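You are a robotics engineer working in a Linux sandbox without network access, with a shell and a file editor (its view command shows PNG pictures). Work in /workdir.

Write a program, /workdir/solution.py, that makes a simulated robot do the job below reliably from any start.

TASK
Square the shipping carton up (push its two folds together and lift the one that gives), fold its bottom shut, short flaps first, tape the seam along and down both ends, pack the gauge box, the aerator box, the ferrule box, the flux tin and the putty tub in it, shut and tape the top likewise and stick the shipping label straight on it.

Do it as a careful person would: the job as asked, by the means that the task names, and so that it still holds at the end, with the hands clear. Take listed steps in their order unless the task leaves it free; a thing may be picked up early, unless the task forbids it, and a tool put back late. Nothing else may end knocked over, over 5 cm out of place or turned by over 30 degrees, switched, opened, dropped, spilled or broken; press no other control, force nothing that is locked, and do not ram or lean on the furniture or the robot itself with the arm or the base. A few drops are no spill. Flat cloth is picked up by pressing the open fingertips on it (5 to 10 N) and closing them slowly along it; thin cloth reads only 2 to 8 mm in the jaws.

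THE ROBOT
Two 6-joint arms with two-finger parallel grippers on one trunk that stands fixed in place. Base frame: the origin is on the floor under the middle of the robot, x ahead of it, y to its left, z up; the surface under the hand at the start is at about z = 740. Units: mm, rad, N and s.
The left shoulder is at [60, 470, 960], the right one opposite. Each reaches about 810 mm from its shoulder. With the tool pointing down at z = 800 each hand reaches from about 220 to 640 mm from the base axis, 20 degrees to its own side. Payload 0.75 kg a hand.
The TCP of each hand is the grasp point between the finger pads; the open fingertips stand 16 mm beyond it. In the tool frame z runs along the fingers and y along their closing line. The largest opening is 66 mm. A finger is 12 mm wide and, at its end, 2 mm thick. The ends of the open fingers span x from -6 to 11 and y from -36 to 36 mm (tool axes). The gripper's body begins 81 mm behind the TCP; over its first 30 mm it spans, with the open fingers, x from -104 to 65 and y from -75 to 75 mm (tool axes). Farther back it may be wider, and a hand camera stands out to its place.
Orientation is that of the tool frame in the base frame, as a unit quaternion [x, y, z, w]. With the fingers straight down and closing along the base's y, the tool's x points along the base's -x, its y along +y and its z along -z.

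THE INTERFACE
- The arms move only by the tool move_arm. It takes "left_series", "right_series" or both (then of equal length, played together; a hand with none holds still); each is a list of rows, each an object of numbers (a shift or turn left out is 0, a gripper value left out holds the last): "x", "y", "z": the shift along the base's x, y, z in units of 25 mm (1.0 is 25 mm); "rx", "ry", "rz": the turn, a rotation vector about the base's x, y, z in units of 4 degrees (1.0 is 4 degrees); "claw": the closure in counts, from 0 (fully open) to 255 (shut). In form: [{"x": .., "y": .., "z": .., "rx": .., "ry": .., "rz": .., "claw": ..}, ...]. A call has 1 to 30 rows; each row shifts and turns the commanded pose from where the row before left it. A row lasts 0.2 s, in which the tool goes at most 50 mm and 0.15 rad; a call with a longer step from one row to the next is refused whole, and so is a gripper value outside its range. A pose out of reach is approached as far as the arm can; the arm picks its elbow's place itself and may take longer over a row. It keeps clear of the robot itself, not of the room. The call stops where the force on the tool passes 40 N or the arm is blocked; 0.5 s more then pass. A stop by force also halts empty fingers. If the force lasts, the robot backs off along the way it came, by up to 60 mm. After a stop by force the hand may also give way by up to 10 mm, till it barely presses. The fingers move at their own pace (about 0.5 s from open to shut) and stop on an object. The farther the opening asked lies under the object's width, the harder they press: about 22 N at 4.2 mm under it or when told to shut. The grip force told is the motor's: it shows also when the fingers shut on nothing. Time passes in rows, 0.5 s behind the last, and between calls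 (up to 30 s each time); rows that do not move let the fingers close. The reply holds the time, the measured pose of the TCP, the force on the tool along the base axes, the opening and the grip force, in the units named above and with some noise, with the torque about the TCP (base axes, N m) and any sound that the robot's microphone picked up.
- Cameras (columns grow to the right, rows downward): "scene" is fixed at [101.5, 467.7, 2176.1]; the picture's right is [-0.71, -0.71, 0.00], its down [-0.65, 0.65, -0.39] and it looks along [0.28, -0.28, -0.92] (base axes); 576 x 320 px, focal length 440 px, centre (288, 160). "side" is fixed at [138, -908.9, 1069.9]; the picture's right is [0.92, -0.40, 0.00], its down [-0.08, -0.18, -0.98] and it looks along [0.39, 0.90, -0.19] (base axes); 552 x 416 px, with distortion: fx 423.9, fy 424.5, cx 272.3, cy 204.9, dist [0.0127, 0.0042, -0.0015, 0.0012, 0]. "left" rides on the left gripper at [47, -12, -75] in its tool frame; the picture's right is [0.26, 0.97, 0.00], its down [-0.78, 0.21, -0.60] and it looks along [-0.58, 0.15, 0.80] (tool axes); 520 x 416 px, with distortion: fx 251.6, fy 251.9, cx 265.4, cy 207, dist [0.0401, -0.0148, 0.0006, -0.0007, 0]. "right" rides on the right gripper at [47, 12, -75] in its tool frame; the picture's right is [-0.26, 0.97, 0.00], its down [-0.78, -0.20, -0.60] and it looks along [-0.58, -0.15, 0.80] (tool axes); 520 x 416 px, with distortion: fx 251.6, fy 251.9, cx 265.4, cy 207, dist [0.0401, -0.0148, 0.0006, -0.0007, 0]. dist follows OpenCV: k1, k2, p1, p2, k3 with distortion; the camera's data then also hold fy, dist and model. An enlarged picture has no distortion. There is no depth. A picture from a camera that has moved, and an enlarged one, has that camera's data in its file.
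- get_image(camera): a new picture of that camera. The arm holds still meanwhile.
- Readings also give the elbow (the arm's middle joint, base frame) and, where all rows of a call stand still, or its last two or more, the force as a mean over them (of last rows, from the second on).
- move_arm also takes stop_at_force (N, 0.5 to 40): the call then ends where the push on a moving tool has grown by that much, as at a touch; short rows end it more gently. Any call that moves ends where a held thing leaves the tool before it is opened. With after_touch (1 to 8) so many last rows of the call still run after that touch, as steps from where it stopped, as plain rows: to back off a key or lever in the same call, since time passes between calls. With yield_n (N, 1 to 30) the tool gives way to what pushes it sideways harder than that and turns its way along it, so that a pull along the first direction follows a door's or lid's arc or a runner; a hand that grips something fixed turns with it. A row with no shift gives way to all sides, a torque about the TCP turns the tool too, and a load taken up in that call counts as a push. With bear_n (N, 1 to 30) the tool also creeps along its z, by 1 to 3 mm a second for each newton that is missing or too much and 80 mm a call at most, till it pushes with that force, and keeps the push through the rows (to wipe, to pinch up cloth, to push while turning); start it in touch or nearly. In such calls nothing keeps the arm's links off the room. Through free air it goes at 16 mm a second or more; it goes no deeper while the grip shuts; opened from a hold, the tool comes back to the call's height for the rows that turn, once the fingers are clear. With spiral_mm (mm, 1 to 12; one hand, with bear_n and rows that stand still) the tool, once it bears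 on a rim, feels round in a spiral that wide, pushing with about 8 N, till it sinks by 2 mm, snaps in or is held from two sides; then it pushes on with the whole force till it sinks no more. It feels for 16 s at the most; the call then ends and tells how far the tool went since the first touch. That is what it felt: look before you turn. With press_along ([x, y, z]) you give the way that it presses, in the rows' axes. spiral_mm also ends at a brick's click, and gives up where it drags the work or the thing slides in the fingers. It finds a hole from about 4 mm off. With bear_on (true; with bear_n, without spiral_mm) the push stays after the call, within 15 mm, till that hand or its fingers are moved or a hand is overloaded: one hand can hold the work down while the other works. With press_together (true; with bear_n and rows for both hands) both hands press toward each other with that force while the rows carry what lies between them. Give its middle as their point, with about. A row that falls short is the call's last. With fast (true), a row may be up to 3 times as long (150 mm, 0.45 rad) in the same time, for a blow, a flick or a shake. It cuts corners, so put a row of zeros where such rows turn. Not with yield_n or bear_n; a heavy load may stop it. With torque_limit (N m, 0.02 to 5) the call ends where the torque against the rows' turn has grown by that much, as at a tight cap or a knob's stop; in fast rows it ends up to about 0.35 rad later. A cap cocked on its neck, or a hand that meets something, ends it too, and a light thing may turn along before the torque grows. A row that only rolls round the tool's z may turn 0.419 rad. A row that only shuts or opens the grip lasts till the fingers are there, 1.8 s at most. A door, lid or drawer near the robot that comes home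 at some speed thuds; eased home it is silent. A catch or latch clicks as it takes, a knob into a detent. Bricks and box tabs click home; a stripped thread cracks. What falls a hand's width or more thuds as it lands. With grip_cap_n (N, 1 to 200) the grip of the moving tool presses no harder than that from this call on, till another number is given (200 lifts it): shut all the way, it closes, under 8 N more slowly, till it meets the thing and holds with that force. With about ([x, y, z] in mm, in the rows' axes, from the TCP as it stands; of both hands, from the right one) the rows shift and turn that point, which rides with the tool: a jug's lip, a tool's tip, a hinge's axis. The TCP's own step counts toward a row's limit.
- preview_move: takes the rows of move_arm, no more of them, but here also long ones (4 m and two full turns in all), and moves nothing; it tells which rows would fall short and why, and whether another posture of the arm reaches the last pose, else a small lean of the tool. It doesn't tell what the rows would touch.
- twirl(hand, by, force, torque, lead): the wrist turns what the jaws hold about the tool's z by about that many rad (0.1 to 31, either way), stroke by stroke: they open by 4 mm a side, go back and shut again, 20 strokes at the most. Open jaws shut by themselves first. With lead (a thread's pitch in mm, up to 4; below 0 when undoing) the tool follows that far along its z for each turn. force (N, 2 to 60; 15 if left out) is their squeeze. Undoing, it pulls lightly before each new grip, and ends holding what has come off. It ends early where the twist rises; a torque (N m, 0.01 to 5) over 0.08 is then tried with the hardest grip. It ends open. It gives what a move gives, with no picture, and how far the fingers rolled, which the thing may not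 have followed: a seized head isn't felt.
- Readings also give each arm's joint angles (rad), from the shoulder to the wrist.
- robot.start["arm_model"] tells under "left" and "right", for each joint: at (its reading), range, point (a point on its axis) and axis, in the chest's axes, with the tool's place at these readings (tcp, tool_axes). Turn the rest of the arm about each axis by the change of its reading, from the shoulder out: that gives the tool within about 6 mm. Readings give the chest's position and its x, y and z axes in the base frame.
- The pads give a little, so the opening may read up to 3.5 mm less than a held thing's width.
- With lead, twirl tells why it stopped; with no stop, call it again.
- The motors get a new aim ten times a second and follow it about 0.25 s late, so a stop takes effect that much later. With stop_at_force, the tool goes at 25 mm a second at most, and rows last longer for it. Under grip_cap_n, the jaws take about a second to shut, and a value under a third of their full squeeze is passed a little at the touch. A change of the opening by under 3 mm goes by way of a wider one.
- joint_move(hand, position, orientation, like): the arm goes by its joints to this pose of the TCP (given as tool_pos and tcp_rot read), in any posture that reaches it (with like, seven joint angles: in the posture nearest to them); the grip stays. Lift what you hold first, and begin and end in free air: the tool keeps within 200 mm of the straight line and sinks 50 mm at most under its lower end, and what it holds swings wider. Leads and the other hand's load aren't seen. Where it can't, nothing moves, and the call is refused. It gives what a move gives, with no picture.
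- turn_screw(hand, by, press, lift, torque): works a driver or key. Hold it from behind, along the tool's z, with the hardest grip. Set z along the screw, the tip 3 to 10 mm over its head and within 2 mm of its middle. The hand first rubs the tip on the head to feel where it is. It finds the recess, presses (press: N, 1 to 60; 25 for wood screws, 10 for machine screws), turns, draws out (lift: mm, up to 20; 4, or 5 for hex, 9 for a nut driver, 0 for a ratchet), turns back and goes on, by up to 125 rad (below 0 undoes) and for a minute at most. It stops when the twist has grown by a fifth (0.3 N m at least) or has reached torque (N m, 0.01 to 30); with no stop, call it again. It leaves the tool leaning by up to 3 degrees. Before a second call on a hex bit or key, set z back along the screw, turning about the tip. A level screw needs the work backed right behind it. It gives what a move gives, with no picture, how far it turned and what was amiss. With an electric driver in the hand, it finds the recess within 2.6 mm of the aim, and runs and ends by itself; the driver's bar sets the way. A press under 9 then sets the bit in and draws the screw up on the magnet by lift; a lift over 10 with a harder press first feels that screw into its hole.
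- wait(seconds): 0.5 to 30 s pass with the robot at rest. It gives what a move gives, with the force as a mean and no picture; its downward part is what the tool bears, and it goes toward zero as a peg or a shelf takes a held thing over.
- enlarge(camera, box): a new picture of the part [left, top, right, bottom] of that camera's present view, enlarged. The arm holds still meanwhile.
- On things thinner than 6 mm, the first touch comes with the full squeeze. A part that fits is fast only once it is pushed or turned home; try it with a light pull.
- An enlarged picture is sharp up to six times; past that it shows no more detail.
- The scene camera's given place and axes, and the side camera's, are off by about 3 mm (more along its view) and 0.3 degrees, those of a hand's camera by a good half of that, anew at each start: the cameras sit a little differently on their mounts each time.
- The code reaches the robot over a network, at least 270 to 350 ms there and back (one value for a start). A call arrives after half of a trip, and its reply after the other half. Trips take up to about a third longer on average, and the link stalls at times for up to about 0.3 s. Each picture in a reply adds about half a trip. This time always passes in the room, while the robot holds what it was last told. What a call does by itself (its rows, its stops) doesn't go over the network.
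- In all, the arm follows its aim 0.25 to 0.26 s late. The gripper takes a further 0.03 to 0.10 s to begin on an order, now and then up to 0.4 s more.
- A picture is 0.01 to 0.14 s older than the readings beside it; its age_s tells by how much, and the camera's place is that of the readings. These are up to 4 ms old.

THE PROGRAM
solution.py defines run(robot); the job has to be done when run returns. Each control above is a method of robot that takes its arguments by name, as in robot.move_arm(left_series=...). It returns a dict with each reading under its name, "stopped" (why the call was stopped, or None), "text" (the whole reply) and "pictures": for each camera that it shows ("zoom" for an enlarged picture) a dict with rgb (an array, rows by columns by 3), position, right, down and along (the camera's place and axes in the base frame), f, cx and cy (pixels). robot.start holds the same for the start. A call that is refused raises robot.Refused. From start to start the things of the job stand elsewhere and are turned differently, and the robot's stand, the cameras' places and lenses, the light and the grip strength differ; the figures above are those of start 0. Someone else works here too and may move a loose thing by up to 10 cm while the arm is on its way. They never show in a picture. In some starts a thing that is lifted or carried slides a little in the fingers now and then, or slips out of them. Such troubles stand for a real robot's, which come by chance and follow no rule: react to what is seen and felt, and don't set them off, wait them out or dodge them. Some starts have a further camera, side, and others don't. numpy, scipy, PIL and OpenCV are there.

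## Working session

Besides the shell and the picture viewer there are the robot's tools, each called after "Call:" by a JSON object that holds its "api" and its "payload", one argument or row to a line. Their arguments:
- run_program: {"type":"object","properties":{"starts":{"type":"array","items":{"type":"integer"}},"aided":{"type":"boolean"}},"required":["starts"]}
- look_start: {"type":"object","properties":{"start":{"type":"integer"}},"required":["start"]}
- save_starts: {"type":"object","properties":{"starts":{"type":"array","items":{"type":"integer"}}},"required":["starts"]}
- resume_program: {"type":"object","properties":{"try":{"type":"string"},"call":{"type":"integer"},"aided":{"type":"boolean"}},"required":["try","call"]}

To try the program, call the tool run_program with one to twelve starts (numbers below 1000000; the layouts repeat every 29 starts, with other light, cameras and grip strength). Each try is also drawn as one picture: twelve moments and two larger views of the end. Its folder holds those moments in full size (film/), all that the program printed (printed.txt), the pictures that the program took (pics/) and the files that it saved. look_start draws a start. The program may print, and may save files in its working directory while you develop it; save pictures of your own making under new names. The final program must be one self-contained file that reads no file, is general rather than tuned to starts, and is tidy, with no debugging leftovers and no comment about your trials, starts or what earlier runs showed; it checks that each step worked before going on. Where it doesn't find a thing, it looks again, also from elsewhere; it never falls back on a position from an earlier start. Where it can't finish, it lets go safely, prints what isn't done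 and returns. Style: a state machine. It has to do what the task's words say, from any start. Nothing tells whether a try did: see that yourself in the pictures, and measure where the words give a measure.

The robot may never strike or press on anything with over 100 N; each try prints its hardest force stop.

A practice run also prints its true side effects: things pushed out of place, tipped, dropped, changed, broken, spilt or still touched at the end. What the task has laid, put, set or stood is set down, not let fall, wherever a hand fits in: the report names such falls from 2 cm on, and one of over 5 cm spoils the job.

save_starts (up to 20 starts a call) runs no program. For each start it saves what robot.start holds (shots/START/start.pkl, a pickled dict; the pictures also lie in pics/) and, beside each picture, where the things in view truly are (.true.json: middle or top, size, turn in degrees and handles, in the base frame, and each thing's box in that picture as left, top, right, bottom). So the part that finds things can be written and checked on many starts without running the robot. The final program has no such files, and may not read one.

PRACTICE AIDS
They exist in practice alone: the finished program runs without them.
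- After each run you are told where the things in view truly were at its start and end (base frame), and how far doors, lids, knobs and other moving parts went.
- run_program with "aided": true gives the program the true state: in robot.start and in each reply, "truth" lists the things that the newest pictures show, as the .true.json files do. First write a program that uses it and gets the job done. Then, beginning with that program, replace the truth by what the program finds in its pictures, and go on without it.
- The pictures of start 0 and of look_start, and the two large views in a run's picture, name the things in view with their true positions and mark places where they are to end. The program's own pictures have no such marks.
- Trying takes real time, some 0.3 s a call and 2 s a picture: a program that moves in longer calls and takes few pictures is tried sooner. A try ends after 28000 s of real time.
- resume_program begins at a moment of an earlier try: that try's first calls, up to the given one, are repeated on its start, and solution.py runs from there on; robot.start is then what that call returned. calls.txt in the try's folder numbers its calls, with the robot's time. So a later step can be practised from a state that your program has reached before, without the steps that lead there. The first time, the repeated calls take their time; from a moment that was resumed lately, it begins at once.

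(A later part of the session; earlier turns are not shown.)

```bash
cd /workdir; cat fin/h_square.py fin/i_fold.py fin/j_turn.py
```

```text
# ---------------------------------------------------------------- squaring the carton up

STANDING_PLACE = Frame(vec(380, -30, TABLE), -90)
FOLDING_PLACE = Frame(vec(405, -95, TABLE), -28)


def pinch(h, centre, axes, skew, bend, along, slant, roll, back=0, gap=None):
    """The fingers on a short bottom flap, which they bend outward; axes: along the carton, to its top, across it."""
    a, t, w = axes.T
    b, out = a * cos(skew) + w * sin(skew), (w * cos(skew) - a * sin(skew)) * SIGN[h]
    hinge = centre - SIGN[h] * LONG / 2 * a + BOARD / 2 * out + along * b - SHORT_WALL / 2 * t
    R = aim((t * cos(bend[1]) - out * sin(bend[1])) * cos(slant) - b * sin(slant), x=-b * roll)
    return Pose(hinge + 62 * (out * sin(bend[0]) - t * cos(bend[0])) - back * R[:, 2], R, ZERO, gap)


class Squaring:
    """Opens the flat carton between the hands, bends its corners till it stays square and stands it bottom up."""

    OVERBEND = 135

    def __init__(self, rig, eye):
        self.rig, self.eye, self.carton = rig, eye, eye.things['carton']
        self.force = 11

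    def stop(self, at, dip, j=0, out=0, up=0, push=ZERO):
        """The shut left hand against the fold that stays down."""
        return touch(at.at(-LONG / 2 - 2 - out, j, 2 + up), aim(at.u * cos(dip) - Z * sin(dip), x=at.v), (2.5, 0, 16), push, 0)

    def fork(self, at, dip, j=0, out=0, up=0, push=ZERO, opened=2):
        """The edges of the open right fingers against the fold that gives."""
        toward = lambda a: at.u * cos(a) + Z * sin(a)
        fold = at.at(LONG / 2 + out, j, 4 + up) + SHORT * toward(opened)
        return touch(fold - 7 * toward(dip + 19), aim(-toward(dip), x=at.u), (-4, 0, 16), push, OPEN)

    def lifting(self, at, opened, force=1.0, **more):
        """The fork on the fold's arc: slanted under it at first, then steep, so that it pushes toward the other fold."""
        diagonal = unit(at.u * (LONG + SHORT * cos(opened)) + Z * SHORT * sin(opened))
        return self.fork(at, np.interp(opened, (25, 50), (58, 72)), opened=opened,
                         push=-force * np.interp(opened, (14, 50), (self.force, 6)) * diagonal, **more)

    def cradle(self, at, opened, roll, force=1.0, back=0):
        """The right fingertips on both sides of the raised fold. Near square they press down, so that the table holds the carton."""
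        dip = np.interp(opened, (90, 140), (45, 62))
        gap = min(28 / (sin(dip) + cos(dip) / math.tan(math.radians(max(opened, dip)))), 60)
        way, across = at.u * cos(dip) + Z * sin(dip), Z * cos(dip) - at.u * sin(dip)
        upper = at.at(LONG / 2 + SHORT * cos(opened) - 25, 0, 2 * BOARD + SHORT * sin(opened))
        along, down = (np.interp(opened, (25, 60, 84, 100, 135), k) for k in ((11, 8, 6, 3, 0), (2, 4, 16, 11, 9)))
        return touch(upper - gap / 2 * across + back * way, aim(-way, x=roll * at.v), (2.5, 0, 16),
                     -force * (along * at.u + down * Z), OPEN if back else gap)

    def clamps(self, h, at, goal):
        """Ways for a hand to get at its fold and to go with it."""
        hand = self.stop if h == LEFT else self.fork
        for dip, j in itertools.product((75, 62, 50, 86), (0, -45, 45, -90)):
            yield [hand(at, dip, j, 6, 90), hand(at, dip, j, 9, 12), hand(at, dip, j, 9),
                   *(hand(k, dip, j, push=4 * SIGN[h] * k.u - 1.5 * Z) for k in (at, Frame(at.toward(goal, 0.3).origin, at.yaw), goal)),
                   hand(goal, dip, j, 10, 3), hand(goal, dip, j, 10, 90)]

    def lane(self):
        """The room that the left hand needs beside the flat carton."""
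        return self.carton.frame().box((-LONG / 2 - 20, 0, 20), (70, 70, 60))

    def arc(self, first, last):
        return np.linspace(first, last, 2 + int(abs(last - first) / 11))

    def stops(self, at):
        return [self.stop(at, 50, out=40, up=200), self.stop(at, 50, out=10, up=90), self.stop(at, 50, out=10, up=15)]

    def lifts(self, at):
        return [self.lifting(at, 2, 0, out=14, up=up) for up in (90, 20, 0)] + [self.lifting(at, a) for a in self.arc(14, 76)]

    def cradles(self, at, opened, roll):
        ready = self.cradle(at, opened, roll, 0, 45)
        return [shifted(ready, 50 * Z), ready] + [self.cradle(at, a, roll) for a in self.arc(opened, self.OVERBEND)]

    def site(self):
        """The nearest to the best place for opening the carton that has room for it."""
        rig, now = self.rig, self.carton.frame()
        boxes = rig.obstacles(('carton', 'table', 'trunk'))
        rim = np.array([[i, j, 8] for i in range(-125, 301, 25) for j in (-137, -68, 0, 68, 137)])
        cost = lambda at: abs(at.origin[0] - 480) + 0.3 * abs(at.origin[1] + 40) + 3 * abs(at.yaw + 90) - 25 * (at is now)
        sites = [now] + [Frame(vec(x, y, TABLE), yaw) for x in range(495, 400, -15) for y in range(-70, 81, 30) for yaw in (-90, -97, -83)]
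        for at in sorted(sites, key=cost):
            if min(distance(at.origin + rim @ rot(Z, at.yaw).T, box).min() for box in boxes) > (2 if at is now else 10):
                mark = lambda h, plan: rig.rate(h, plan, ('carton', 'table'))[0]
                if (mark(LEFT, [*self.stops(at), self.stop(at, 50, out=10)]) > 0 and mark(RIGHT, self.lifts(at)) > 0
                        and max(mark(RIGHT, self.cradles(at, 22, roll)) for roll in (1, -1)) > 0):
                    return at
        raise Trouble('there is no room to open the carton')

    def slide(self, goal):
        """Takes the flat carton to a place between the two hands."""
        rig, at = self.rig, self.carton.frame()
        plans = {}
        for h in SIDES:
            ways = list(self.clamps(h, at, goal))
            plans[h] = ways[rig.enter(h, *ways, but=('carton', 'table'), bias=0.004)]
        part = lambda i, k: {h: plan[i:k] for h, plan in plans.items()}
        self.eye.confirm()
        rig.move(part(1, 2), step=20)
        rig.settle(*SIDES)
        rig.move(part(2, 4), step=6, still=1)
        rig.move(part(4, 6), step=12, turn=3, still=1)
        self.carton.x[:3] = *goal.origin[:2], goal.yaw
        self.eye.enter_up('carton')
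        rig.move(part(6, 8), step=15)

    def brace(self, at, ready):
        """Brings the right hand to a pose, and stands the left on the table against its fold."""
        rig = self.rig
        rig.enter(LEFT, self.stops(at)[1:])
        self.eye.confirm()
        rig.move({LEFT: self.stops(at)[-1], RIGHT: ready}, step=20)
        rig.settle(*SIDES)
        rig.go(LEFT, self.stop(at, 50, out=10, push=-2 * Z), self.stop(at, 50, out=-1, push=2 * at.u - 2 * Z), step=6)
        rig.go(LEFT, self.stop(at, 50, out=-1, push=8 * at.u - 18 * Z), step=10, still=1)

    def expect(self, at, opened):
        self.carton.become(lying_carton, (*at.origin[:2], at.yaw, opened), (20, 20, 5, 12), others=(85, 55, 25, 2))
        self.eye.enter_up('carton')

    def open(self):
        """Pushes the folds together and lifts the one that gives."""
        rig, at = self.rig, self.carton.frame()
        high, over, down, *arc = plan = self.lifts(at)
        rig.enter(RIGHT, plan)
        self.brace(at, over)
        rig.go(RIGHT, down, self.lifting(at, 2, 0.2), step=5, still=1)
        rig.go(RIGHT, self.lifting(at, 10, 0.3), self.lifting(at, 12), step=4, still=2)
        self.force = min(self.force + 3, 17)
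        rig.go(RIGHT, *arc, step=10, must=False)
        rig.wait(10)
        self.expect(at, 30)
        rig.move({RIGHT: [self.lifting(at, a, 0) for a in self.arc(65, 22)], LEFT: self.stop(at, 50, push=-4 * Z)}, step=12)
        rig.move({RIGHT: [self.lifting(at, 22, 0, out=30, up=up) for up in (10, 90)], LEFT: self.stops(at)[:0:-1]}, step=25)

    def bend(self):
        """Pushes the opened carton far past square, since its creases give a third of that back."""
        rig, at, opened = self.rig, self.carton.frame(), self.carton.x[3]
        roll = (1, -1)[rig.enter(RIGHT, *(self.cradles(at, opened, roll) for roll in (1, -1)), but=('carton',))]
        cradle = lambda a, *more: self.cradle(at, a, roll, *more)
        if opened < 76:
            self.brace(at, cradle(opened, 0, 45))
            rig.go(RIGHT, cradle(opened, 0, 12), cradle(opened, 0.3), *map(cradle, self.arc(opened + 5, 83)), step=8, still=1)
            rig.go(LEFT, self.stop(at, 50, out=8, push=-2 * Z), *self.stops(at)[::-1], step=15)
        else:
            self.eye.confirm()
            rig.go(RIGHT, cradle(opened, 0, 45), step=20)
            rig.settle(RIGHT)
            rig.go(RIGHT, cradle(opened, 0, 12), cradle(opened, 0.3), cradle(opened), step=8)
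        rig.go(RIGHT, *map(cradle, self.arc(92, self.OVERBEND)), step=10, still=1)
        rig.wait(12)
        self.expect(at, 87)
        rig.go(RIGHT, *(cradle(a, 0) for a in self.arc(self.OVERBEND - 8, 85)), cradle(80, 0, 45),
               shifted(cradle(80, 0, 45), 40 * Z), step=15)

    def turned(self, h, start, k, hold, lift=15, **more):
        """A hand's pose when the carton is at k on its way from lying to standing."""
        at, opened = start
        skew = opened + (90 - opened) * k
        axes = rot(Z, wrap(STANDING_PLACE.yaw - at.yaw) * k) @ rot(at.u, -90 * k) @ rot(Z, at.yaw)
        height = lift + (FLAP + LONG_WALL / 2) * sin(90 * k) + (BOARD + SHORT / 2 * sin(skew)) * cos(90 * k)
        centre = at.at(SHORT / 2 * cos(opened), 0) * (1 - k) + STANDING_PLACE.origin * k + height * Z
        return pinch(h, centre, axes, skew, more.pop('bend', [15 + 5 * k * SIGN[h]] * 2), 25, *hold, **more)

    def stand(self):
        """Takes the lying carton by its short bottom flaps, tips it up and sets it down."""
        rig = self.rig
        start, holds = (self.carton.frame(), self.carton.x[3]), {}

        def plan(h, hold):
            first = lambda back: self.turned(h, start, 0, hold, lift=0, bend=(0, 12), back=back, gap=56)
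            return ([first(70), first(45), first(0), self.turned(h, start, 0, hold, lift=0, bend=(6, 12), gap=0)]
                    + [self.turned(h, start, k, hold) for k in (0, 0.15, 0.3, 0.5, 0.7, 0.85, 1)])

        for h in SIDES:
            options = list(itertools.product((5, 15, 10, 0, 20, 30, 40), (1, -1)))
            holds[h] = options[rig.enter(h, *(plan(h, hold) for hold in options), but=('carton',))]
        part = lambda i, k: {h: plan(h, holds[h])[i:k] for h in SIDES}
        self.eye.confirm()
        rig.move(part(1, 2), step=20)
        rig.settle(*SIDES)
        rig.move(part(2, 3), step=10, still=1)
        rig.move(part(3, 4), step=3, still=3)
        if not all(rig.holds(h, BOARD) for h in SIDES):
            raise Trouble('the fingers missed a flap')
        for h in SIDES:
            rig.arm[h].weight = 0.7
        rig.see_through(part(4, None), step=15, turn=5)
        self.carton.become(standing_carton(RIM_ON_FLAPS), (*STANDING_PLACE.origin[:2], STANDING_PLACE.yaw, 88, -5, -5, 0, 0),
                           (20, 20, 6, 8, 6, 6, 3, 3))
        self.release({h: self.turned(h, start, 1, holds[h], lift=-2) for h in SIDES})

    def release(self, poses):
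        rig = self.rig
        for h in SIDES:
            rig.arm[h].weight = 0.0
        rig.move(poses, step=5, still=1)
        rig.grip(dict.fromkeys(SIDES, 45))
        self.eye.enter_up('carton')
        rig.move({h: shifted(rig.arm[h].goal, -55 * rig.arm[h].goal.R[:, 2])._replace(gap=None) for h in SIDES},
                 step=15, must=False)

    def place(self):
        """Takes the standing carton by its short flaps to the place for folding, and squares it on the way."""
        rig, (at, skew), holds = self.rig, (self.carton.frame(), self.carton.x[3]), {}

        def pose(h, k, hold, lift=0, bend=1.0, skewed=None, **more):
            frame, lean_out = at.toward(FOLDING_PLACE, k), hold[0] * (0.7 + 0.3 * k)
            return pinch(h, frame.at(0, 0, FLAP + LONG_WALL / 2 + lift), np.column_stack([frame.u, -Z, frame.v]),
                         skew + (90 - skew) * k if skewed is None else skewed, (lean_out * bend, lean_out), 0, *hold[1:], **more)

        def plan(h, hold):
            return [pose(h, 0, hold, bend=0.3, back=back, gap=OPEN) for back in (75, 45, 0)] + [pose(h, k, hold, 12) for k in (0, 0.5, 1)]

        for h in SIDES:
            options = list(itertools.product((15, 5, 22), (-10, -20, 0), (1, -1)))
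            holds[h] = options[rig.enter(h, *(plan(h, hold) for hold in options), but=('carton',), bias=0.002)]
        part = lambda i, k: {h: plan(h, holds[h])[i:k] for h in SIDES}
        self.eye.confirm()
        rig.move(part(1, 2), step=20)
        rig.settle(*SIDES)
        rig.move(part(2, 3), step=10)
        rig.grip(dict.fromkeys(SIDES, 0))
        if not all(rig.holds(h, BOARD) for h in SIDES):
            raise Trouble('the fingers missed a flap')
        for h in SIDES:
            rig.arm[h].weight = 0.3
        rig.see_through(part(3, 6), step=12, turn=4)
        rig.settle(*SIDES, rounds=1)
        self.carton.x[:4] = *FOLDING_PLACE.origin[:2], FOLDING_PLACE.yaw, 88
        self.release({h: pose(h, 1, holds[h], -2) for h in SIDES})


# ---------------------------------------------------------------- folding the flaps

class Folding:
    """Card springs back by about a third, so the short flaps are bent far past shut before the long ones go over them."""

    # Bend of a short flap, how far from its hinge it is pushed, and how hard.
    ARC = ((0, 64, 1), (25, 62, 4), (50, 56, 5), (72, 46, 7), (92, 36, 9))

    def __init__(self, rig, eye):
        self.rig, self.eye, self.carton = rig, eye, eye.things['carton']
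        self.begun = False   # whether flaps may be half folded

    def pin(self, top, d, z, push=ZERO):
        """The left fingertips on the near short flap, d inward of its hinge."""
        return touch(top.at(d - END, 42, z), lean(top.u, 45), (9, 0, 16), push, 10)

    def straddle(self, top, end, d, z, gap=OPEN, push=ZERO):
        """The right fingers astride an end wall, the inner one d inward of the hinge."""
        return touch(top.at(end * (END - d + gap / 2), 28, z), lean(top.v, 65), (2, 0, 16), push, gap)

    def long(self, top, h, bend, r=60, force=0, out=0):
        """A hand against the outside of the long flap on its side."""
        inward = -SIGN[h] * top.v
        off = Z * sin(bend) - inward * cos(bend)
        point = top.origin - SIDE * inward + r * (Z * cos(bend) + inward * sin(bend)) + (2 + out) * off
        if h == LEFT:
            return touch(point - 45 * top.u + 8 * cos(bend) * off, lean(top.u, 45), (9 * sin(bend), 0, 16), -force * off, 0)
        return touch(point - 55 * top.u, lean(top.v, 45), (6 * sin(bend), 0, 16), -force * off, 40)

    def shorts(self, top):
        """Folds both short flaps, squeezes the far one and leaves the left hand holding the near one down."""
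        rig = self.rig
        arc = [(r * sin(a) - 3 * cos(a), r * cos(a) - 2, f * cos(a), f * sin(a)) for a, r, f in self.ARC]
        longs = lambda h: [self.long(top, h, -15, out=20), self.long(top, h, 90)]
        rig.enter(RIGHT, [self.straddle(top, 1, -28, 100), self.straddle(top, 1, -28, 62), self.straddle(top, 1, 37, -33)])
        rig.enter(LEFT, [self.pin(top, -50, 140), self.pin(top, -18, 62), self.pin(top, 25, -10), *longs(LEFT)])
        self.eye.confirm()
        self.begun = True
        rig.move({LEFT: [self.pin(top, -40, 100), self.pin(top, -20, 62)], RIGHT: self.straddle(top, 1, -28, 62)})
        rig.settle(*SIDES)
        rig.follow({LEFT: [self.pin(top, d, z, f * top.u - g * Z) for d, z, f, g in arc],
                    RIGHT: [self.straddle(top, 1, d - max(0, z - 36) / 3, z, push=-f * top.u - g * Z) for d, z, f, g in arc]},
                   limit=24, step=12)
        rig.go(LEFT, self.pin(top, 28, -12, -16 * Z), step=6)
        self.squeeze(top, 1)

    def squeeze(self, top, end):
        """Presses a short flap down to the inside of its wall, and holds it till the crease sets."""
        rig, out = self.rig, end * top.u
        rig.follow({RIGHT: [self.straddle(top, end, 37, -18, push=3 * out - 7 * Z),
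                            self.straddle(top, end, 37, -33, push=4 * out - 5 * Z)]}, step=8)
        rig.follow({RIGHT: [self.straddle(top, end, 30, -33, 44, -4 * Z)]}, step=3, still=1)
        rig.go(RIGHT, self.straddle(top, end, 19, -33, 20, -3 * Z), step=3, still=1, must=False, patience=2)
        rig.wait(12)
        rig.grip({RIGHT: 36})
        rig.go(RIGHT, *(self.straddle(top, end, 37, z) for z in (-33, 20, 125)), step=15)

    def unpin(self, top):
        self.rig.go(LEFT, self.pin(top, 20, 8), self.pin(top, -30, 45), self.pin(top, -30, 110), step=20)

    def longs(self, top, *hands, force=9):
        """Folds the long flaps on these hands' sides and keeps pressing them."""
        rig = self.rig
        ready = {h: self.long(top, h, min(self.carton.x[7 if h == LEFT else 6], 0), out=20) for h in hands}
        rig.move({h: [shifted(pose, 65 * Z), pose] for h, pose in ready.items()}, step=25)
        rig.settle(*hands)
        steps = ((0, 60, 2), (15, 60, 5), (30, 60, 6), (45, 60, 6), (60, 60, 6), (75, 58, 7), (90, 55, force))
        rig.move({h: [self.long(top, h, *step) for step in steps] for h in hands}, step=8, still=1)

    def finish(self, top):
        rig = self.rig
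        if max(rig.arm[h].miss()[2] for h in SIDES) > 12 or min(rig.arm[h].miss()[2] for h in SIDES) < -12:
            raise Trouble('the long flaps do not lie flat')
        rig.wait(12)
        rig.move({h: [self.long(top, h, 70, force=3), self.long(top, h, 45), self.long(top, h, 35),
                      shifted(self.long(top, h, 35), 60 * Z)] for h in SIDES}, step=12)
        self.carton.x[4:], self.begun = (80, 85, 54, 54), False
        self.eye.enter_up('carton')

    def bottom(self, top):
        """The empty carton is light, so both short flaps are set for good and the long ones pushed against each other."""
        rig = self.rig
        self.shorts(top)
        self.unpin(top)
        rig.go(LEFT, self.pin(top, -90, 130)._replace(p=self.pin(top, -90, 130).p + 90 * top.v))
        rig.go(RIGHT, self.straddle(top, -1, 37, 125), self.straddle(top, -1, 37, 40))
        rig.settle(RIGHT)
        self.squeeze(top, -1)
        rig.go(RIGHT, shifted(self.long(top, RIGHT, 0, out=20), 65 * Z))
        self.longs(top, *SIDES)
        self.finish(top)

    def top(self, top):
        """The items are under the near short flap, so it is held down till one long flap lies over it."""
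        self.shorts(top)
        self.longs(top, RIGHT, force=16)
        self.unpin(top)
        self.longs(top, LEFT)
        self.finish(top)

    def splay(self, top, angle):
        """Bends the long flaps outward; they come back by nearly half."""
        rig, hands, first = self.rig, {}, dict(zip((RIGHT, LEFT), np.maximum(self.carton.x[6:], 0)))

        def pose(h, bend, clear=0, up=0, force=0):
            out = SIGN[h] * top.v
            on = out * cos(bend) - Z * sin(bend)
            point = top.origin + (SIDE + 55 * sin(bend)) * out + (55 * cos(bend) + 2 + up) * Z - (clear + 18 * cos(bend)) * on
            return touch(point, hands[h], TIP, force * on, 0)

        for h in SIDES:
            options, plans = [aim(-Z * sin(70) - SIGN[h] * top.v * cos(70), x=-SIGN[h] * top.v), lean(top.u, 60), lean(top.u, 45)], []
            for hands[h] in options:
                plans.append([pose(h, 0, -40, 80), pose(h, 0, 20, 70), pose(h, 0, 20), pose(h, angle)])
            hands[h] = options[rig.enter(h, *plans, bias=0.1)]
        self.eye.confirm()
        rig.move({h: pose(h, 0, 20 + min(first[h], 30), 55) for h in SIDES})
        rig.settle(*SIDES)
        rig.move({h: [pose(h, 0, 20 + min(first[h], 30))] + [pose(h, a, force=min(5, a / 6)) for a in np.linspace(0, angle, 6)]
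                  for h in SIDES}, step=10)
        rig.wait(3)
        rig.move({h: [pose(h, 0.7 * angle), pose(h, 0.35 * angle), pose(h, 0.3 * angle, up=100)] for h in SIDES}, step=20)
        self.carton.x[6:], self.carton.spread = 5 - 0.58 * angle, (20, 20, 6, 4, 4, 4, 10, 10)
        self.eye.enter_up('carton')


# ---------------------------------------------------------------- turning the carton over and carrying it

class Carrying:
    """Holds the carton between the open fingertips of both hands, pressed on its long walls."""

    WALL = SIDE + BOARD / 2

    def __init__(self, rig, eye):
        self.rig, self.eye, self.carton = rig, eye, eye.things['carton']

    def turn_over(self):
        rig, at = self.rig, self.carton.frame(RIM_ON_FLAPS - LONG_WALL / 2 - 15)
        goal = Frame(level(PACKING_PLACE.origin, RIM_ON_BOTTOM - LONG_WALL / 2 + 15), PACKING_PLACE.yaw)

        def pose(h, k, way, roll, force=9, out=0, up=0):
            frame = at.toward(goal, k)
            turn, dip, off = rot(frame.v, way * 180 * k), 35 * cos(180 * k), SIGN[h] * frame.v
            R = aim(-off * cos(dip) - turn @ Z * sin(dip), y=roll * turn @ frame.u)
            corner = 2.5 + 8.5 * np.clip(-4 * R[:, 0] @ off, -1, 1)
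            point = frame.at(0, SIGN[h] * (self.WALL + out), up + 80 * max(0, sin(180 * k)) ** 0.5)
            return touch(point, R, (corner, 0, 16), -force * off, OPEN)

        def plan(h, *how):
            return ([pose(h, 0, *how, 0, 60, 120), pose(h, 0, *how, 0, 40, 20), pose(h, 0, *how, 0, 12), pose(h, 0, *how, 0),
                     pose(h, 0, *how), pose(h, 0, *how, up=30)] + [pose(h, k / 12, *how) for k in range(1, 12)]
                    + [pose(h, 1, *how, up=25), pose(h, 1, *how), pose(h, 1, *how, 0, 10), pose(h, 1, *how, 0, 40, 40),
                       pose(h, 1, *how, 0, 60, 170)])

        marks = {(h, way, roll): rig.rate(h, plan(h, way, roll), ('carton',))[0] for h in SIDES for way in (1, -1) for roll in (1, -1)}
        way = max((1, -1), key=lambda k: min(max(marks[h, k, 1], marks[h, k, -1]) for h in SIDES))
        plans = {h: plan(h, way, max((1, -1), key=lambda roll: marks[h, way, roll])) for h in SIDES}
        part = lambda i, k: {h: plans[h][i:k] for h in SIDES}
        for h in SIDES:
            rig.enter(h, plans[h])
        self.eye.confirm()
        rig.move(part(1, 3))
        rig.settle(*SIDES)
        rig.move(part(3, 5), step=5, still=1)
        rig.see_through(part(5, -4), step=15, turn=5)
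        rig.see_through(part(-4, -3), step=5, still=1)
        self.carton.become(standing_carton(RIM_ON_BOTTOM), (*goal.origin[:2], goal.yaw, 90, 0, 0, 0, 0), (20, 20, 6, 2, 4, 4, 4, 4))
        self.eye.enter_up('carton')
        rig.move(part(-3, None), step=15)

    def carry(self, goal, height):
        """Takes the standing carton to a place; long flaps that hang outward are pushed up first."""
        rig, at = self.rig, self.carton.frame(height)
        splayed = self.carton.x[6:].min() < -35

        def pose(h, k, force=0, out=0, up=0):
            frame = at.toward(Frame(level(goal.origin, height), goal.yaw), k)
            off = SIGN[h] * frame.v
            return touch(frame.at(0, SIGN[h] * (self.WALL + out), up), lean(-off, 32), (-6, 0, 16), -force * off, OPEN)

        def both(*steps):
            return {h: [pose(h, *step) for step in steps] for h in SIDES}

        for h, plan in both((0, 0, 100, 150), (0, 0, 90, 62), (0,), (1,), (1, 0, 80, 150)).items():
            rig.enter(h, plan)
        self.eye.confirm()
        if splayed:
            rig.move(both((0, 0, 90, 62)))
            rig.move(both((0, 0, 45, 70), (0, 3, 20, 90), (0, 6, -4, 100)), step=10, still=5)
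            self.carton.x[6:] = -15
        rig.move(both((0, 0, 50, 80), (0, 0, 30, 10), (0, 0, 12)), step=15)
        rig.settle(*SIDES, rounds=1)
        rig.move(both((0,), (0, 11)), step=5, still=1)
        rig.see_through(both((0, 11, 0, 10), (1, 11, 0, 10), (1, 11, 0, -3)), step=12, turn=4, still=1)
        self.carton.x[:3] = *goal.origin[:2], goal.yaw
        self.eye.enter_up('carton')
        rig.move(both((1, 0, 10), (1, 0, 60, 40), (1, 0, 80, 150)), step=15)
```

```bash
cd /workdir; cat fin/g_items.py fin/k_tape.py fin/l_label.py
```

```text
# ---------------------------------------------------------------- the five items

PACKING_PLACE = Frame(vec(390, 50, TABLE), 0)
FLOOR = TABLE + 2 * BOARD
# Where each item goes in the carton (along, across, height of its foot); the hand's body has to fit between the flaps.
SLOTS = {'gauge box': (-40, 33, 0), 'aerator box': (30, 38, 0), 'ferrule box': (30, -33, 0),
         'flux tin': (-40, 30, 36), 'putty tub': (-40, -42, 0)}
Grasp = namedtuple('Grasp', 'R cost')   # the hand's orientation in the item's axes


class Packing:
    """Sets the items aside, where the left hand reaches them from straight above, and later into the carton."""

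    PADS = vec(2, 0, 8)
    REACH = 578   # of the left hand pointing down, from its shoulder

    def __init__(self, rig, eye):
        self.rig, self.eye = rig, eye
        self.foot = dict.fromkeys(ITEMS, TABLE)   # the height that each item stands at
        self.extent = None                        # the least x and the most y at which the table is known to bear an item
        self.holding, self.packed = {}, []

    def place(self, name):
        return self.eye.things[name].frame(self.foot[name])

    def take_down(self, name, at):
        item, thing = ITEMS[name], self.eye.things[name]
        self.foot[name] = at.origin[2]
        thing.become(solid(item.size, at.origin[2], CIRCLE if item.round else CUBE), (*at.origin[:2], at.yaw), thing.spread)
        self.eye.enter_up(name)

    def hand(self, name, at, R, back=0, up=0, gap=None):
        R = rot(Z, at.yaw) @ R
        return touch(at.at(0, 0, ITEMS[name].size[2] - 8 + up) - back * R[:, 2], R, self.PADS, gap=gap)

    def grasps(self, name, slanting):
        """The hand straight above an item; or also tilted, rolled and askew, to reach farther."""
        item = ITEMS[name]
        tilts = (0, 15, -15, 30, -30, 42, -42, 52, -52) if slanting else (0,)
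        rolls = (0, 14, -14, 26, -26) if slanting and not item.round else (0,)
        skews = (0, 15, -15) if slanting and not item.round and item.size[1] < 50 else (0,)
        return sorted((Grasp(rot(Z, yaw + skew) @ rot(X, roll) @ rot(Y, tilt) @ aim(-Z, x=X),
                             abs(tilt) / 600 + abs(skew) / 200 + abs(roll) / 150)
                       for yaw in range(0, 360, 30 if item.round else 180) for tilt in tilts for roll in rolls for skew in skews),
                      key=lambda grasp: grasp.cost)

    def approach(self, name, at, R):
        gap = min(OPEN, ITEMS[name].size[1] + 22)
        return [self.hand(name, at, R, 40, 60, gap), self.hand(name, at, R, 15, 25, gap), self.hand(name, at, R, gap=gap)]

    def choose(self, h, name, slanting):
        """The mark of the best grasp, above zero if it can be done, and that grasp."""
        best = -9, -9, None
        for R, cost in self.grasps(name, slanting):
            if best[0] > 0.12 - cost / 3:
                break
            mark = self.rig.rate(h, self.approach(name, self.place(name), R), (name, 'table'), 4)[0]
            best = max(best, (min(mark, 0.12) - cost / 3 - (mark < 0), mark, R), key=lambda entry: entry[0])
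        return best[1:]

    def pick(self, h, name, slanting):
        """Lifts an item; tells whether the hand could get at it."""
        rig, eye = self.rig, self.eye
        for attempt in range(4):
            eye.find(name)
            expected, (mark, R) = self.place(name), self.choose(h, name, slanting)
            if mark < -0.05:
                return False
            rig.enter(h, self.approach(name, expected, R))
            rig.settle(h, rounds=1, within=0)
            if (eye.glance(name, h, 25) or attempt == 2) and self.place(name).apart(expected, 40) < 15:
                break
        else:
            raise Trouble(f'the {name} does not keep its place')
        _, over, down = self.approach(name, self.place(name), R)
        rig.go(h, over, step=20)
        rig.settle(h)
        rig.go(h, down, step=8, still=1)
        rig.settle(h, rounds=1)
        if not rig.clasp(h, ITEMS[name].size[1]):
            rig.grip({h: OPEN})
            rig.go(h, shifted(down, 90 * Z)._replace(gap=None))
            raise Trouble(f'the fingers missed the {name}')
        at, size = self.place(name), ITEMS[name].size
        if not ITEMS[name].round:
            R = aim(R[:, 2] * (1, 0, 1), y=Y * R[1, 1])   # the jaws line a box up
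        self.holding[h] = name, R
        rig.room.pop(name, None)
        reach = size[0] / 2 - size[2] / 2
        centres = [(self.PADS + vec(k * reach, 0, 8 - size[2] / 2) @ R) for k in (-1, 0, 1)]
        rig.arm[h].held, rig.arm[h].weight = (np.column_stack([centres, [max(size[1:]) / 2] * 3]),), 1.0
        rig.go(h, shifted(down, 70 * Z)._replace(gap=None), step=15)
        self.check(h)
        return True

    def has(self, h):
        """Whether a hand holds an item; one that has slipped out is written off."""
        if h in self.holding and not self.rig.holds(h, ITEMS[self.holding[h][0]].size[1]):
            name = self.holding.pop(h)[0]
            self.rig.arm[h].let_go()
            self.take_down(name, self.eye.things[name].frame())
        return h in self.holding

    def check(self, h):
        name = self.holding[h][0]
        if not self.has(h):
            raise Trouble(f'the {name} has slipped out of the fingers')

    def put(self, h, at, *way):
        """Sets the held item down at a place, by way of some poses, and goes back that way."""
        rig, (name, R) = self.rig, self.holding[h]
        rig.go(h, *way, self.hand(name, at, R, up=22), step=15)
        rig.settle(h)
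        self.check(h)
        rig.go(h, self.hand(name, at, R, up=0.5), step=6, still=2)
        rig.grip({h: min(OPEN, ITEMS[name].size[1] + 9)})
        del self.holding[h]
        rig.arm[h].let_go()
        self.take_down(name, at)
        rig.go(h, self.hand(name, at, R, 10, 25), *way[::-1], step=20, must=False)

    def handy(self, p, spare=0):
        """Whether a place is off the carton's ground and under the left hand."""
        return p[1] >= 285 + spare - max(0, p[0] - 540) and norm((p - shoulder(LEFT))[:2]) <= self.REACH - spare

    def spots(self, name):
        """Free and handy places for an item, the best first."""
        near, left = self.extent
        size, boxes = ITEMS[name].size, self.rig.obstacles((name, 'table', 'trunk'))
        outline = CIRCLE[::2] if ITEMS[name].round else np.array([[i, j, 0] for i in (-1, -0.5, 0, 0.5, 1) for j in (-1, 0, 1)])
        found = []
        for x, y, yaw in itertools.product(np.arange(near, 640, 8), np.arange(max(left, 292), 220, -12), (90, 0)):
            at = Frame(vec(x, y, TABLE), yaw)
            if self.handy(at.origin, 6):
                points = at.at(0, 0, 3) + (outline * size * (0.5, 0.5, 0)) @ rot(Z, yaw).T
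                room = min(distance(points, box).min() for box in boxes)
                found.append((min(room, 22) - 0.03 * x + 0.03 * min(y, 360) - 3 * (yaw == 0), room, at))
        return [at for _, room, at in sorted(found, key=lambda entry: -entry[0]) if room > 4]

    def set_aside(self, h, spots):
        """Puts what a hand holds down at the first of the spots that it gets to."""
        rig, (name, R) = self.rig, self.holding[h]
        held, rig.arm[h].held = rig.arm[h].held, ()
        turned = (Frame(at.origin, at.yaw + turn) for at in spots for turn in range(0, 360, 45 if ITEMS[name].round else 180))
        plans = ((at, [self.hand(name, at, R, up=up, gap=ITEMS[name].size[1] + 9) for up in (70, 0)]) for at in turned)
        at = next((at for at, plan in plans if rig.rate(h, plan, ('table',), 4)[0] > 0.02), None)
        rig.arm[h].held = held
        if at is None:
            raise Trouble(f'there is no room to set the {name} down')
        high = self.hand(name, at, R, up=75)
        rig.enter(h, [high, self.hand(name, at, R)])
        self.put(h, at, high)

    def lay_down(self, h):
        """The left hand puts its item at a handy place, the right hand puts its on the flat carton."""
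        if h == LEFT:
            self.set_aside(LEFT, self.spots(self.holding[h][0]))
        else:
            carton = self.eye.things['carton'].frame()
            on = [Frame(carton.at(i, j, 13), yaw) for i in range(-70, 200, 30) for j in (-60, -20, 20) for yaw in (50, 0, 90)]
            self.set_aside(RIGHT, sorted(on, key=lambda at: norm(at.origin - vec(390, 20, TABLE))))
            self.eye.rest(RIGHT)

    def empty_hands(self):
        for h in SIDES:
            if self.has(h):
                self.lay_down(h)

    def fetch(self, name):
        """Brings an item to a handy place; the right hand passes on what is out of the left's reach."""
        if not self.pick(LEFT, name, True):
            if self.eye.things['carton'].shape is not lying_carton or not self.pick(RIGHT, name, True):
                raise Trouble(f'no hand can get at the {name}')
            self.lay_down(RIGHT)
            if not self.pick(LEFT, name, True):
                raise Trouble(f'the left hand cannot get at the {name}')
        self.lay_down(LEFT)

    def clear(self, lane):
        """Moves aside the items that are in the carton's way or in a hand's lane, and the far ones that there is room for."""
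        self.empty_hands()
        places = np.array([self.eye.find(name).origin for name in ITEMS])
        self.extent = self.extent or (min(places[:, 0].min(), STANDING_PLACE.origin[0] - 40), places[:, 1].max() + 30)
        self.rig.room['lane'] = [lane]
        far = lambda name: self.place(name).origin[0] > 640
        for _ in range(2 * len(ITEMS)):
            astray = [name for name in ITEMS if not self.handy(self.place(name).origin) or self.foot[name] > TABLE
                      or distance(self.eye.things[name].points(), lane).min() < 0]
            astray = [name for name in astray if not far(name) or self.spots(name)]
            if not astray:
                break
            self.fetch(min(astray, key=lambda name: (far(name), norm(self.place(name).origin - shoulder(LEFT)))))
        del self.rig.room['lane']
        if astray:
            raise Trouble('the items do not stay where they are put')

    def pack(self, name):
        rig, (i, j, z) = self.rig, SLOTS[name]
        if self.has(LEFT) and self.holding[LEFT][0] != name:
            self.lay_down(LEFT)
        if not self.has(LEFT):
            if np.all(np.abs(self.eye.things['carton'].frame().of(self.eye.find(name).origin)[:2]) < (END, SIDE)):
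                self.packed.append(name)
                rig.room.pop(name, None)
                return
            if not self.pick(LEFT, name, False):
                self.fetch(name)
                return
        carton = self.eye.find('carton')
        R = self.holding[LEFT][1]
        yaw = carton.yaw + math.copysign(90, j) - bearing(R[:, 0])
        at = Frame(carton.at(i, j, FLOOR - TABLE + z), yaw)
        way = [self.hand(name, Frame(carton.at(i * k, j * (k + 0.2 * (k < 0.5)), up), yaw), R)
               for k, up in ((0.4, 235 - ITEMS[name].size[2] / 2), (0.8, FLOOR - TABLE + z + 48))]
        rig.enter(LEFT, way + [self.hand(name, at, R)])
        self.check(LEFT)
        self.eye.confirm()
        rig.settle(LEFT, rounds=1)
        self.put(LEFT, at, *way)
        self.packed.append(name)
        rig.room.pop(name)

# ---------------------------------------------------------------- taping

class Taping:
    """The right hand runs the gun up one end, along the seam and down the other; the left holds the carton."""

    DIP, GRIP = 48, 40   # the fingers' slant to the handle, and their place on it

    def __init__(self, rig, eye):
        self.rig, self.eye, self.arm = rig, eye, rig.arm[RIGHT]
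        self.home = None      # where the gun lay
        self.in_hand = None   # its axes in the tool's

    def grasps(self, gun, along):
        """Ways down to the handle and up again."""
        grasp = Pose(gun.at(along, 0, -2), aim(gun.u * cos(self.DIP) - Z * sin(self.DIP), x=gun.u), ZERO, OPEN)
        return [[shifted(grasp, 180 * Z + aside * gun.v), shifted(grasp, 75 * Z + 0.4 * aside * gun.v),
                 shifted(grasp, 45 * Z), grasp] for aside in (0, -40, 40, -80, 80)]

    def take(self):
        rig, thing = self.rig, self.eye.things['gun']
        for _ in range(4):
            gun = self.eye.find('gun')
            plans = self.grasps(Frame(level(gun.origin, GUN_LEVEL), gun.yaw), self.GRIP)
            i = rig.enter(RIGHT, *plans)
            rig.go(RIGHT, plans[i][1], step=20, still=2)
            if self.eye.glance('gun', RIGHT, 25) and thing.frame().apart(gun) < 25:
                break
        else:
            raise Trouble('the tape gun does not keep its place')
        seen = thing.frame(GUN_LEVEL)
        self.home = self.home or seen
        high, low, over, grasp = self.grasps(seen, self.GRIP)[i]
        rig.go(RIGHT, over, step=15)
        rig.settle(RIGHT)
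        rig.go(RIGHT, grasp, step=10)
        rig.settle(RIGHT)
        if not rig.clasp(RIGHT, 22):
            rig.grip({RIGHT: OPEN})
            rig.go(RIGHT, over, high)
            raise Trouble('the fingers missed the handle of the tape gun')
        rig.room.pop('gun', None)
        self.arm.weight, self.arm.held, self.in_hand = 2.5, (np.array([[100, 0, 100, 60]]),), np.eye(3)
        rig.go(RIGHT, *[pose._replace(gap=None) for pose in (over, low, high)], step=15, still=3)
        self.measure()

    def has_gun(self):
        if self.in_hand is not None and not 15 < self.arm.width < 42:
            self.in_hand = None
            self.arm.let_go()
        return self.in_hand is not None

    def measure(self):
        """Finds how the gun sits in the fingers."""
        if not self.has_gun():
            raise Trouble('the tape gun has left the fingers')
        axes = aim(X * cos(self.DIP) - Z * sin(self.DIP), x=X).T
        self.arm.point, self.in_hand = self.eye.held_gun(axes, vec(self.GRIP, 0, -2))
        self.arm.held = (np.column_stack([self.arm.point + GUN_BALLS[:, :3] @ self.in_hand.T, GUN_BALLS[:, 3]]),)

    def put_back(self):
        rig = self.rig
        self.measure()
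        along = float((-self.arm.point @ self.in_hand + ROLLER)[0])
        plans = [[pose._replace(gap=None) for pose in plan] for plan in self.grasps(self.home, along)]
        self.arm.point = TIP
        high, low, over, grasp = plans[rig.enter(RIGHT, *plans)]
        rig.go(RIGHT, low, over, step=15)
        rig.settle(RIGHT)
        self.arm.weight = 0.0
        rig.go(RIGHT, shifted(grasp, 1 * Z), step=6, still=1)
        rig.grip({RIGHT: OPEN})
        self.arm.let_go()
        self.in_hand, self.eye.things['gun'].x[:] = None, (*self.home.origin[:2], self.home.yaw)
        self.eye.enter_up('gun')
        rig.go(RIGHT, over, low, high, step=20)

    def roller(self, top, s, z, slant, along=0.0, down=0.0):
        """The pose with the roller s along the stroke and z over the carton's top, pushing as given."""
        nose = rot(top.v, slant) @ -Z
        R = np.column_stack([nose, np.cross(-top.v, nose), -top.v]) @ self.in_hand.T
        return touch(top.at(-s, 0, z), R, self.arm.point, -along * top.u - down * Z)

    def roll(self, top, steps):
        """Goes through the steps and makes up after each for what the roller is off along the free axes."""
        for free, *step in steps:
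            self.rig.go(RIGHT, self.roller(top, *step), step=5, turn=3)
            miss = rot(Z, -top.yaw) @ self.arm.miss()
            self.rig.nudge(RIGHT, 0.7 * rot(Z, top.yaw) @ (miss * [axis in free for axis in 'uvz']))

    def holds(self, top):
        """The left hand on both flaps at the seam's end, on its way from there, and on the far flap's edge."""
        seam = touch(top.at(-85, 0), lean(top.u, 45), (9, 0, 16), -14 * Z, OPEN)
        aside = touch(top.at(-15, 66), lean(heading(top.yaw - 55), 50) @ rot(Z, -90), TIP, -16 * Z, 0)
        return seam, [shifted(seam, 30 * Z), shifted(aside, 45 * Z - 30 * top.u), shifted(aside, 20 * Z)], aside

    def hold(self, top):
        rig = self.rig
        seam, between, aside = self.holds(top)
        rig.enter(LEFT, [shifted(seam, 100 * Z), seam, *between, aside])
        self.eye.confirm()
        rig.go(LEFT, shifted(seam, 70 * Z))
        rig.settle(LEFT)
        rig.go(LEFT, shifted(seam, 27 * Z)._replace(push=-4 * Z), seam, step=8, still=1)

    def stroke(self, top):
        rig = self.rig
        rig.enter(RIGHT, [self.roller(top, *k) for k in ((-165, 50, -25), (-165, -30, -15), (-150, -44, -3),
                                                         (-116, 12, -17), (146, 10, -50), (132, -42, -58))])
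        self.measure()
        rig.go(RIGHT, self.roller(top, -165, -30, -15), self.roller(top, -150, -44, -3), step=15)
        rig.settle(RIGHT, rounds=3)
        self.roll(top, [('vz', -130, -40, -3, 4), ('vz', -130, -28, -5, 4),
                        ('vz', -130, -10, -9, 4), ('v', -127, 6, -15, 3, 2), ('v', -116, 12, -17, 2, 6),
                        ('uv', -80, 12, -18, 2, 7), ('uv', -50, 12, -20, 2, 7), ('uv', -25, 12, -22, 2, 7)])
        _, between, aside = self.holds(top)
        rig.go(LEFT, *between, step=15)
        rig.settle(LEFT)
        rig.go(LEFT, aside, step=8, still=1)
        self.roll(top, [('uv', 20, 12, -28, 2, 7), ('uv', 65, 12, -34, 2, 7), ('uv', 105, 12, -40, 2, 7),
                        ('uv', 130, 12, -45, 2, 7), ('v', 146, 3, -52, 1, 4), ('v', 132, -3, -58, -3, 3),
                        ('v', 132, -18, -58, -4, 3), ('v', 132, -32, -58, -4, 3)])
        self.roll(top, [('uvz', 175, -45, -50), ('uvz', 190, 0, -45)])
        rig.go(RIGHT, self.roller(top, 150, 70, -30), step=15)
        rig.go(RIGHT, shifted(self.roller(top, 60, 90, -30), -120 * top.v))
        rig.go(LEFT, shifted(aside, 40 * Z), shifted(aside, 120 * Z + 80 * top.v), step=20)

    def covered(self, picture, start, way, across, length):
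        """For every 2 mm along a line of the carton, whether its middle is darker and more saturated than the card beside it."""
        points = start + np.arange(1, length, 2)[:, None, None] * way + vec(-52, -42, -8, 8, 42, 52)[:, None] * across
        saturation = picture.sample(picture.saturation, picture.pixel(points))
        return saturation[:, 2:4].min(1) > np.median(saturation[:, [0, 1, 4, 5]]) + 0.1

    def inspect(self, top):
        """The share of the seam that is taped, and how far the tape goes down each end that a hand has a view of."""
        picture = self.eye.look(SCENE, self.eye.things['carton'].points(), 30)
        share, ends = self.covered(picture, top.at(6 - LONG / 2, 0), top.u, top.v, LONG - 12).mean(), []
        for h, end in ((LEFT, -1), (RIGHT, 1)):
            edge = top.at(end * (LONG / 2 + BOARD), 0, -BOARD)
            picture = self.eye.peer(h, edge - 30 * Z, end * top.u)
            if picture:
                ends.append(2 * self.covered(picture, edge, -Z, top.v, 80).sum())
            self.eye.rest(h)
        return share, ends


# ---------------------------------------------------------------- the label

class Labelling:
    """The right hand takes the label by its free end, lays it on the near flap and rubs it down."""

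    ACROSS = -40   # from the seam to the label's middle

    def __init__(self, rig, eye):
        self.rig, self.eye, self.arm = rig, eye, rig.arm[RIGHT]
        self.roll = None

    def hand(self, frame, dip, roll):
        return lean(frame.u, dip) @ rot(Z, roll)

    def picks(self, label, roll):
        pinch = touch(label.at(-37, 0, 2), self.hand(label, 33, roll), gap=40)
        return [shifted(pinch, 70 * Z - 70 * label.u), shifted(pinch, 4 * Z - 35 * label.u), pinch,
                shifted(pinch, 15 * Z - 10 * label.u), shifted(pinch, 100 * Z - 100 * label.u)]

    def lays(self, top, roll):
        R = self.hand(top, 30, roll)
        arc = [touch(top.at(55 - 89 * cos(a), self.ACROSS, 89 * sin(a)), R) for a in (55, 45, 35, 25, 15, 6)]
        return [shifted(arc[0], 50 * Z), shifted(arc[0], 20 * Z), *arc]

    def take(self, top):
        rig, thing = self.rig, self.eye.things['label']
        for _ in range(4):
            self.eye.find('label')
            label = thing.frame(TABLE + FEEDER[2])
            self.roll = max((90, -90), key=lambda k: min(rig.rate(RIGHT, self.picks(label, k))[0],
                                                         rig.rate(RIGHT, self.lays(top, k))[0]))
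            rig.enter(RIGHT, self.picks(label, self.roll))
            rig.settle(RIGHT, rounds=1, within=0)
            if self.eye.glance('label', RIGHT, 25) and thing.frame(label.origin[2]).apart(label) < 25:
                break
        else:
            raise Trouble('the label does not keep its place')
        _, before, pinch, up, away = self.picks(thing.frame(label.origin[2]), self.roll)
        rig.go(RIGHT, before, step=15)
        rig.settle(RIGHT)
        rig.go(RIGHT, pinch, step=8)
        rig.settle(RIGHT)
        rig.grip({RIGHT: 0})
        self.arm.held = (np.array([[0, 0, 50, 40]]),)
        rig.go(RIGHT, up._replace(gap=None), step=4, must=False)
        rig.go(RIGHT, away._replace(gap=None), step=10, must=False)
        if self.eye.glance('label', SCENE, 20):
            self.arm.let_go()
            raise Trouble('the label has stayed on its feeder')

    def put_back(self):
        _, before, pinch, up, away = self.picks(self.eye.things['label'].frame(TABLE + FEEDER[2]), self.roll)
        self.rig.enter(RIGHT, [shifted(pinch, 90 * Z)._replace(gap=None)])
        self.rig.go(RIGHT, shifted(pinch, 4 * Z)._replace(gap=None), step=8)
        self.arm.let_go()
        self.rig.go(RIGHT, pinch, before, away, step=8)

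    def lay(self, top):
        rig = self.rig
        high, over, *arc = self.lays(top, self.roll)
        rig.enter(RIGHT, [high, over, *arc])
        self.eye.confirm()
        rig.go(RIGHT, over, step=15)
        rig.settle(RIGHT, rounds=3)
        rig.follow({RIGHT: arc}, step=5)
        self.arm.let_go()
        rig.go(RIGHT, shifted(arc[-1], 5 * Z)._replace(gap=12), still=2)
        rig.go(RIGHT, shifted(arc[-1], 5 * Z - 40 * top.u), shifted(arc[-1], 60 * Z - 50 * top.u), step=4)

    def rub(self, top):
        """Presses the label down with both fingertips, from the end that was laid first."""
        rig = self.rig
        dab = lambda R, i, up, force=0: touch(top.at(i, self.ACROSS, up), R, (4, 0, 16), -force * Z, 40)
        options = [lean(top.u, 60), lean(top.v, 60)]
        R = options[rig.enter(RIGHT, *([dab(R, 44, 50), dab(R, 44, 0), dab(R, -48, 0)] for R in options), bias=0.1)]
        rig.go(RIGHT, dab(R, 44, 20), step=15)
        rig.settle(RIGHT, rounds=1)
        for i in (44, 20, -2, -24, -48):
            rig.go(RIGHT, dab(R, i, 14), dab(R, i, 0), dab(R, i, 0, 8), dab(R, i, 0, 8), dab(R, i, 0, 8), dab(R, i, 14), step=6)
        rig.shift(RIGHT, 60 * Z)

    def askew(self, top):
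        """By how many degrees the label on the carton is off its seam, or None if it is not seen there."""
        thing = self.eye.things['label']
        thing.become(solid(LABEL, top.origin[2]), (*top.at(0, self.ACROSS)[:2], top.yaw), thing.spread)
        return wrap(thing.x[2] - top.yaw, 90) if self.eye.glance('label', SCENE, 50) else None
```

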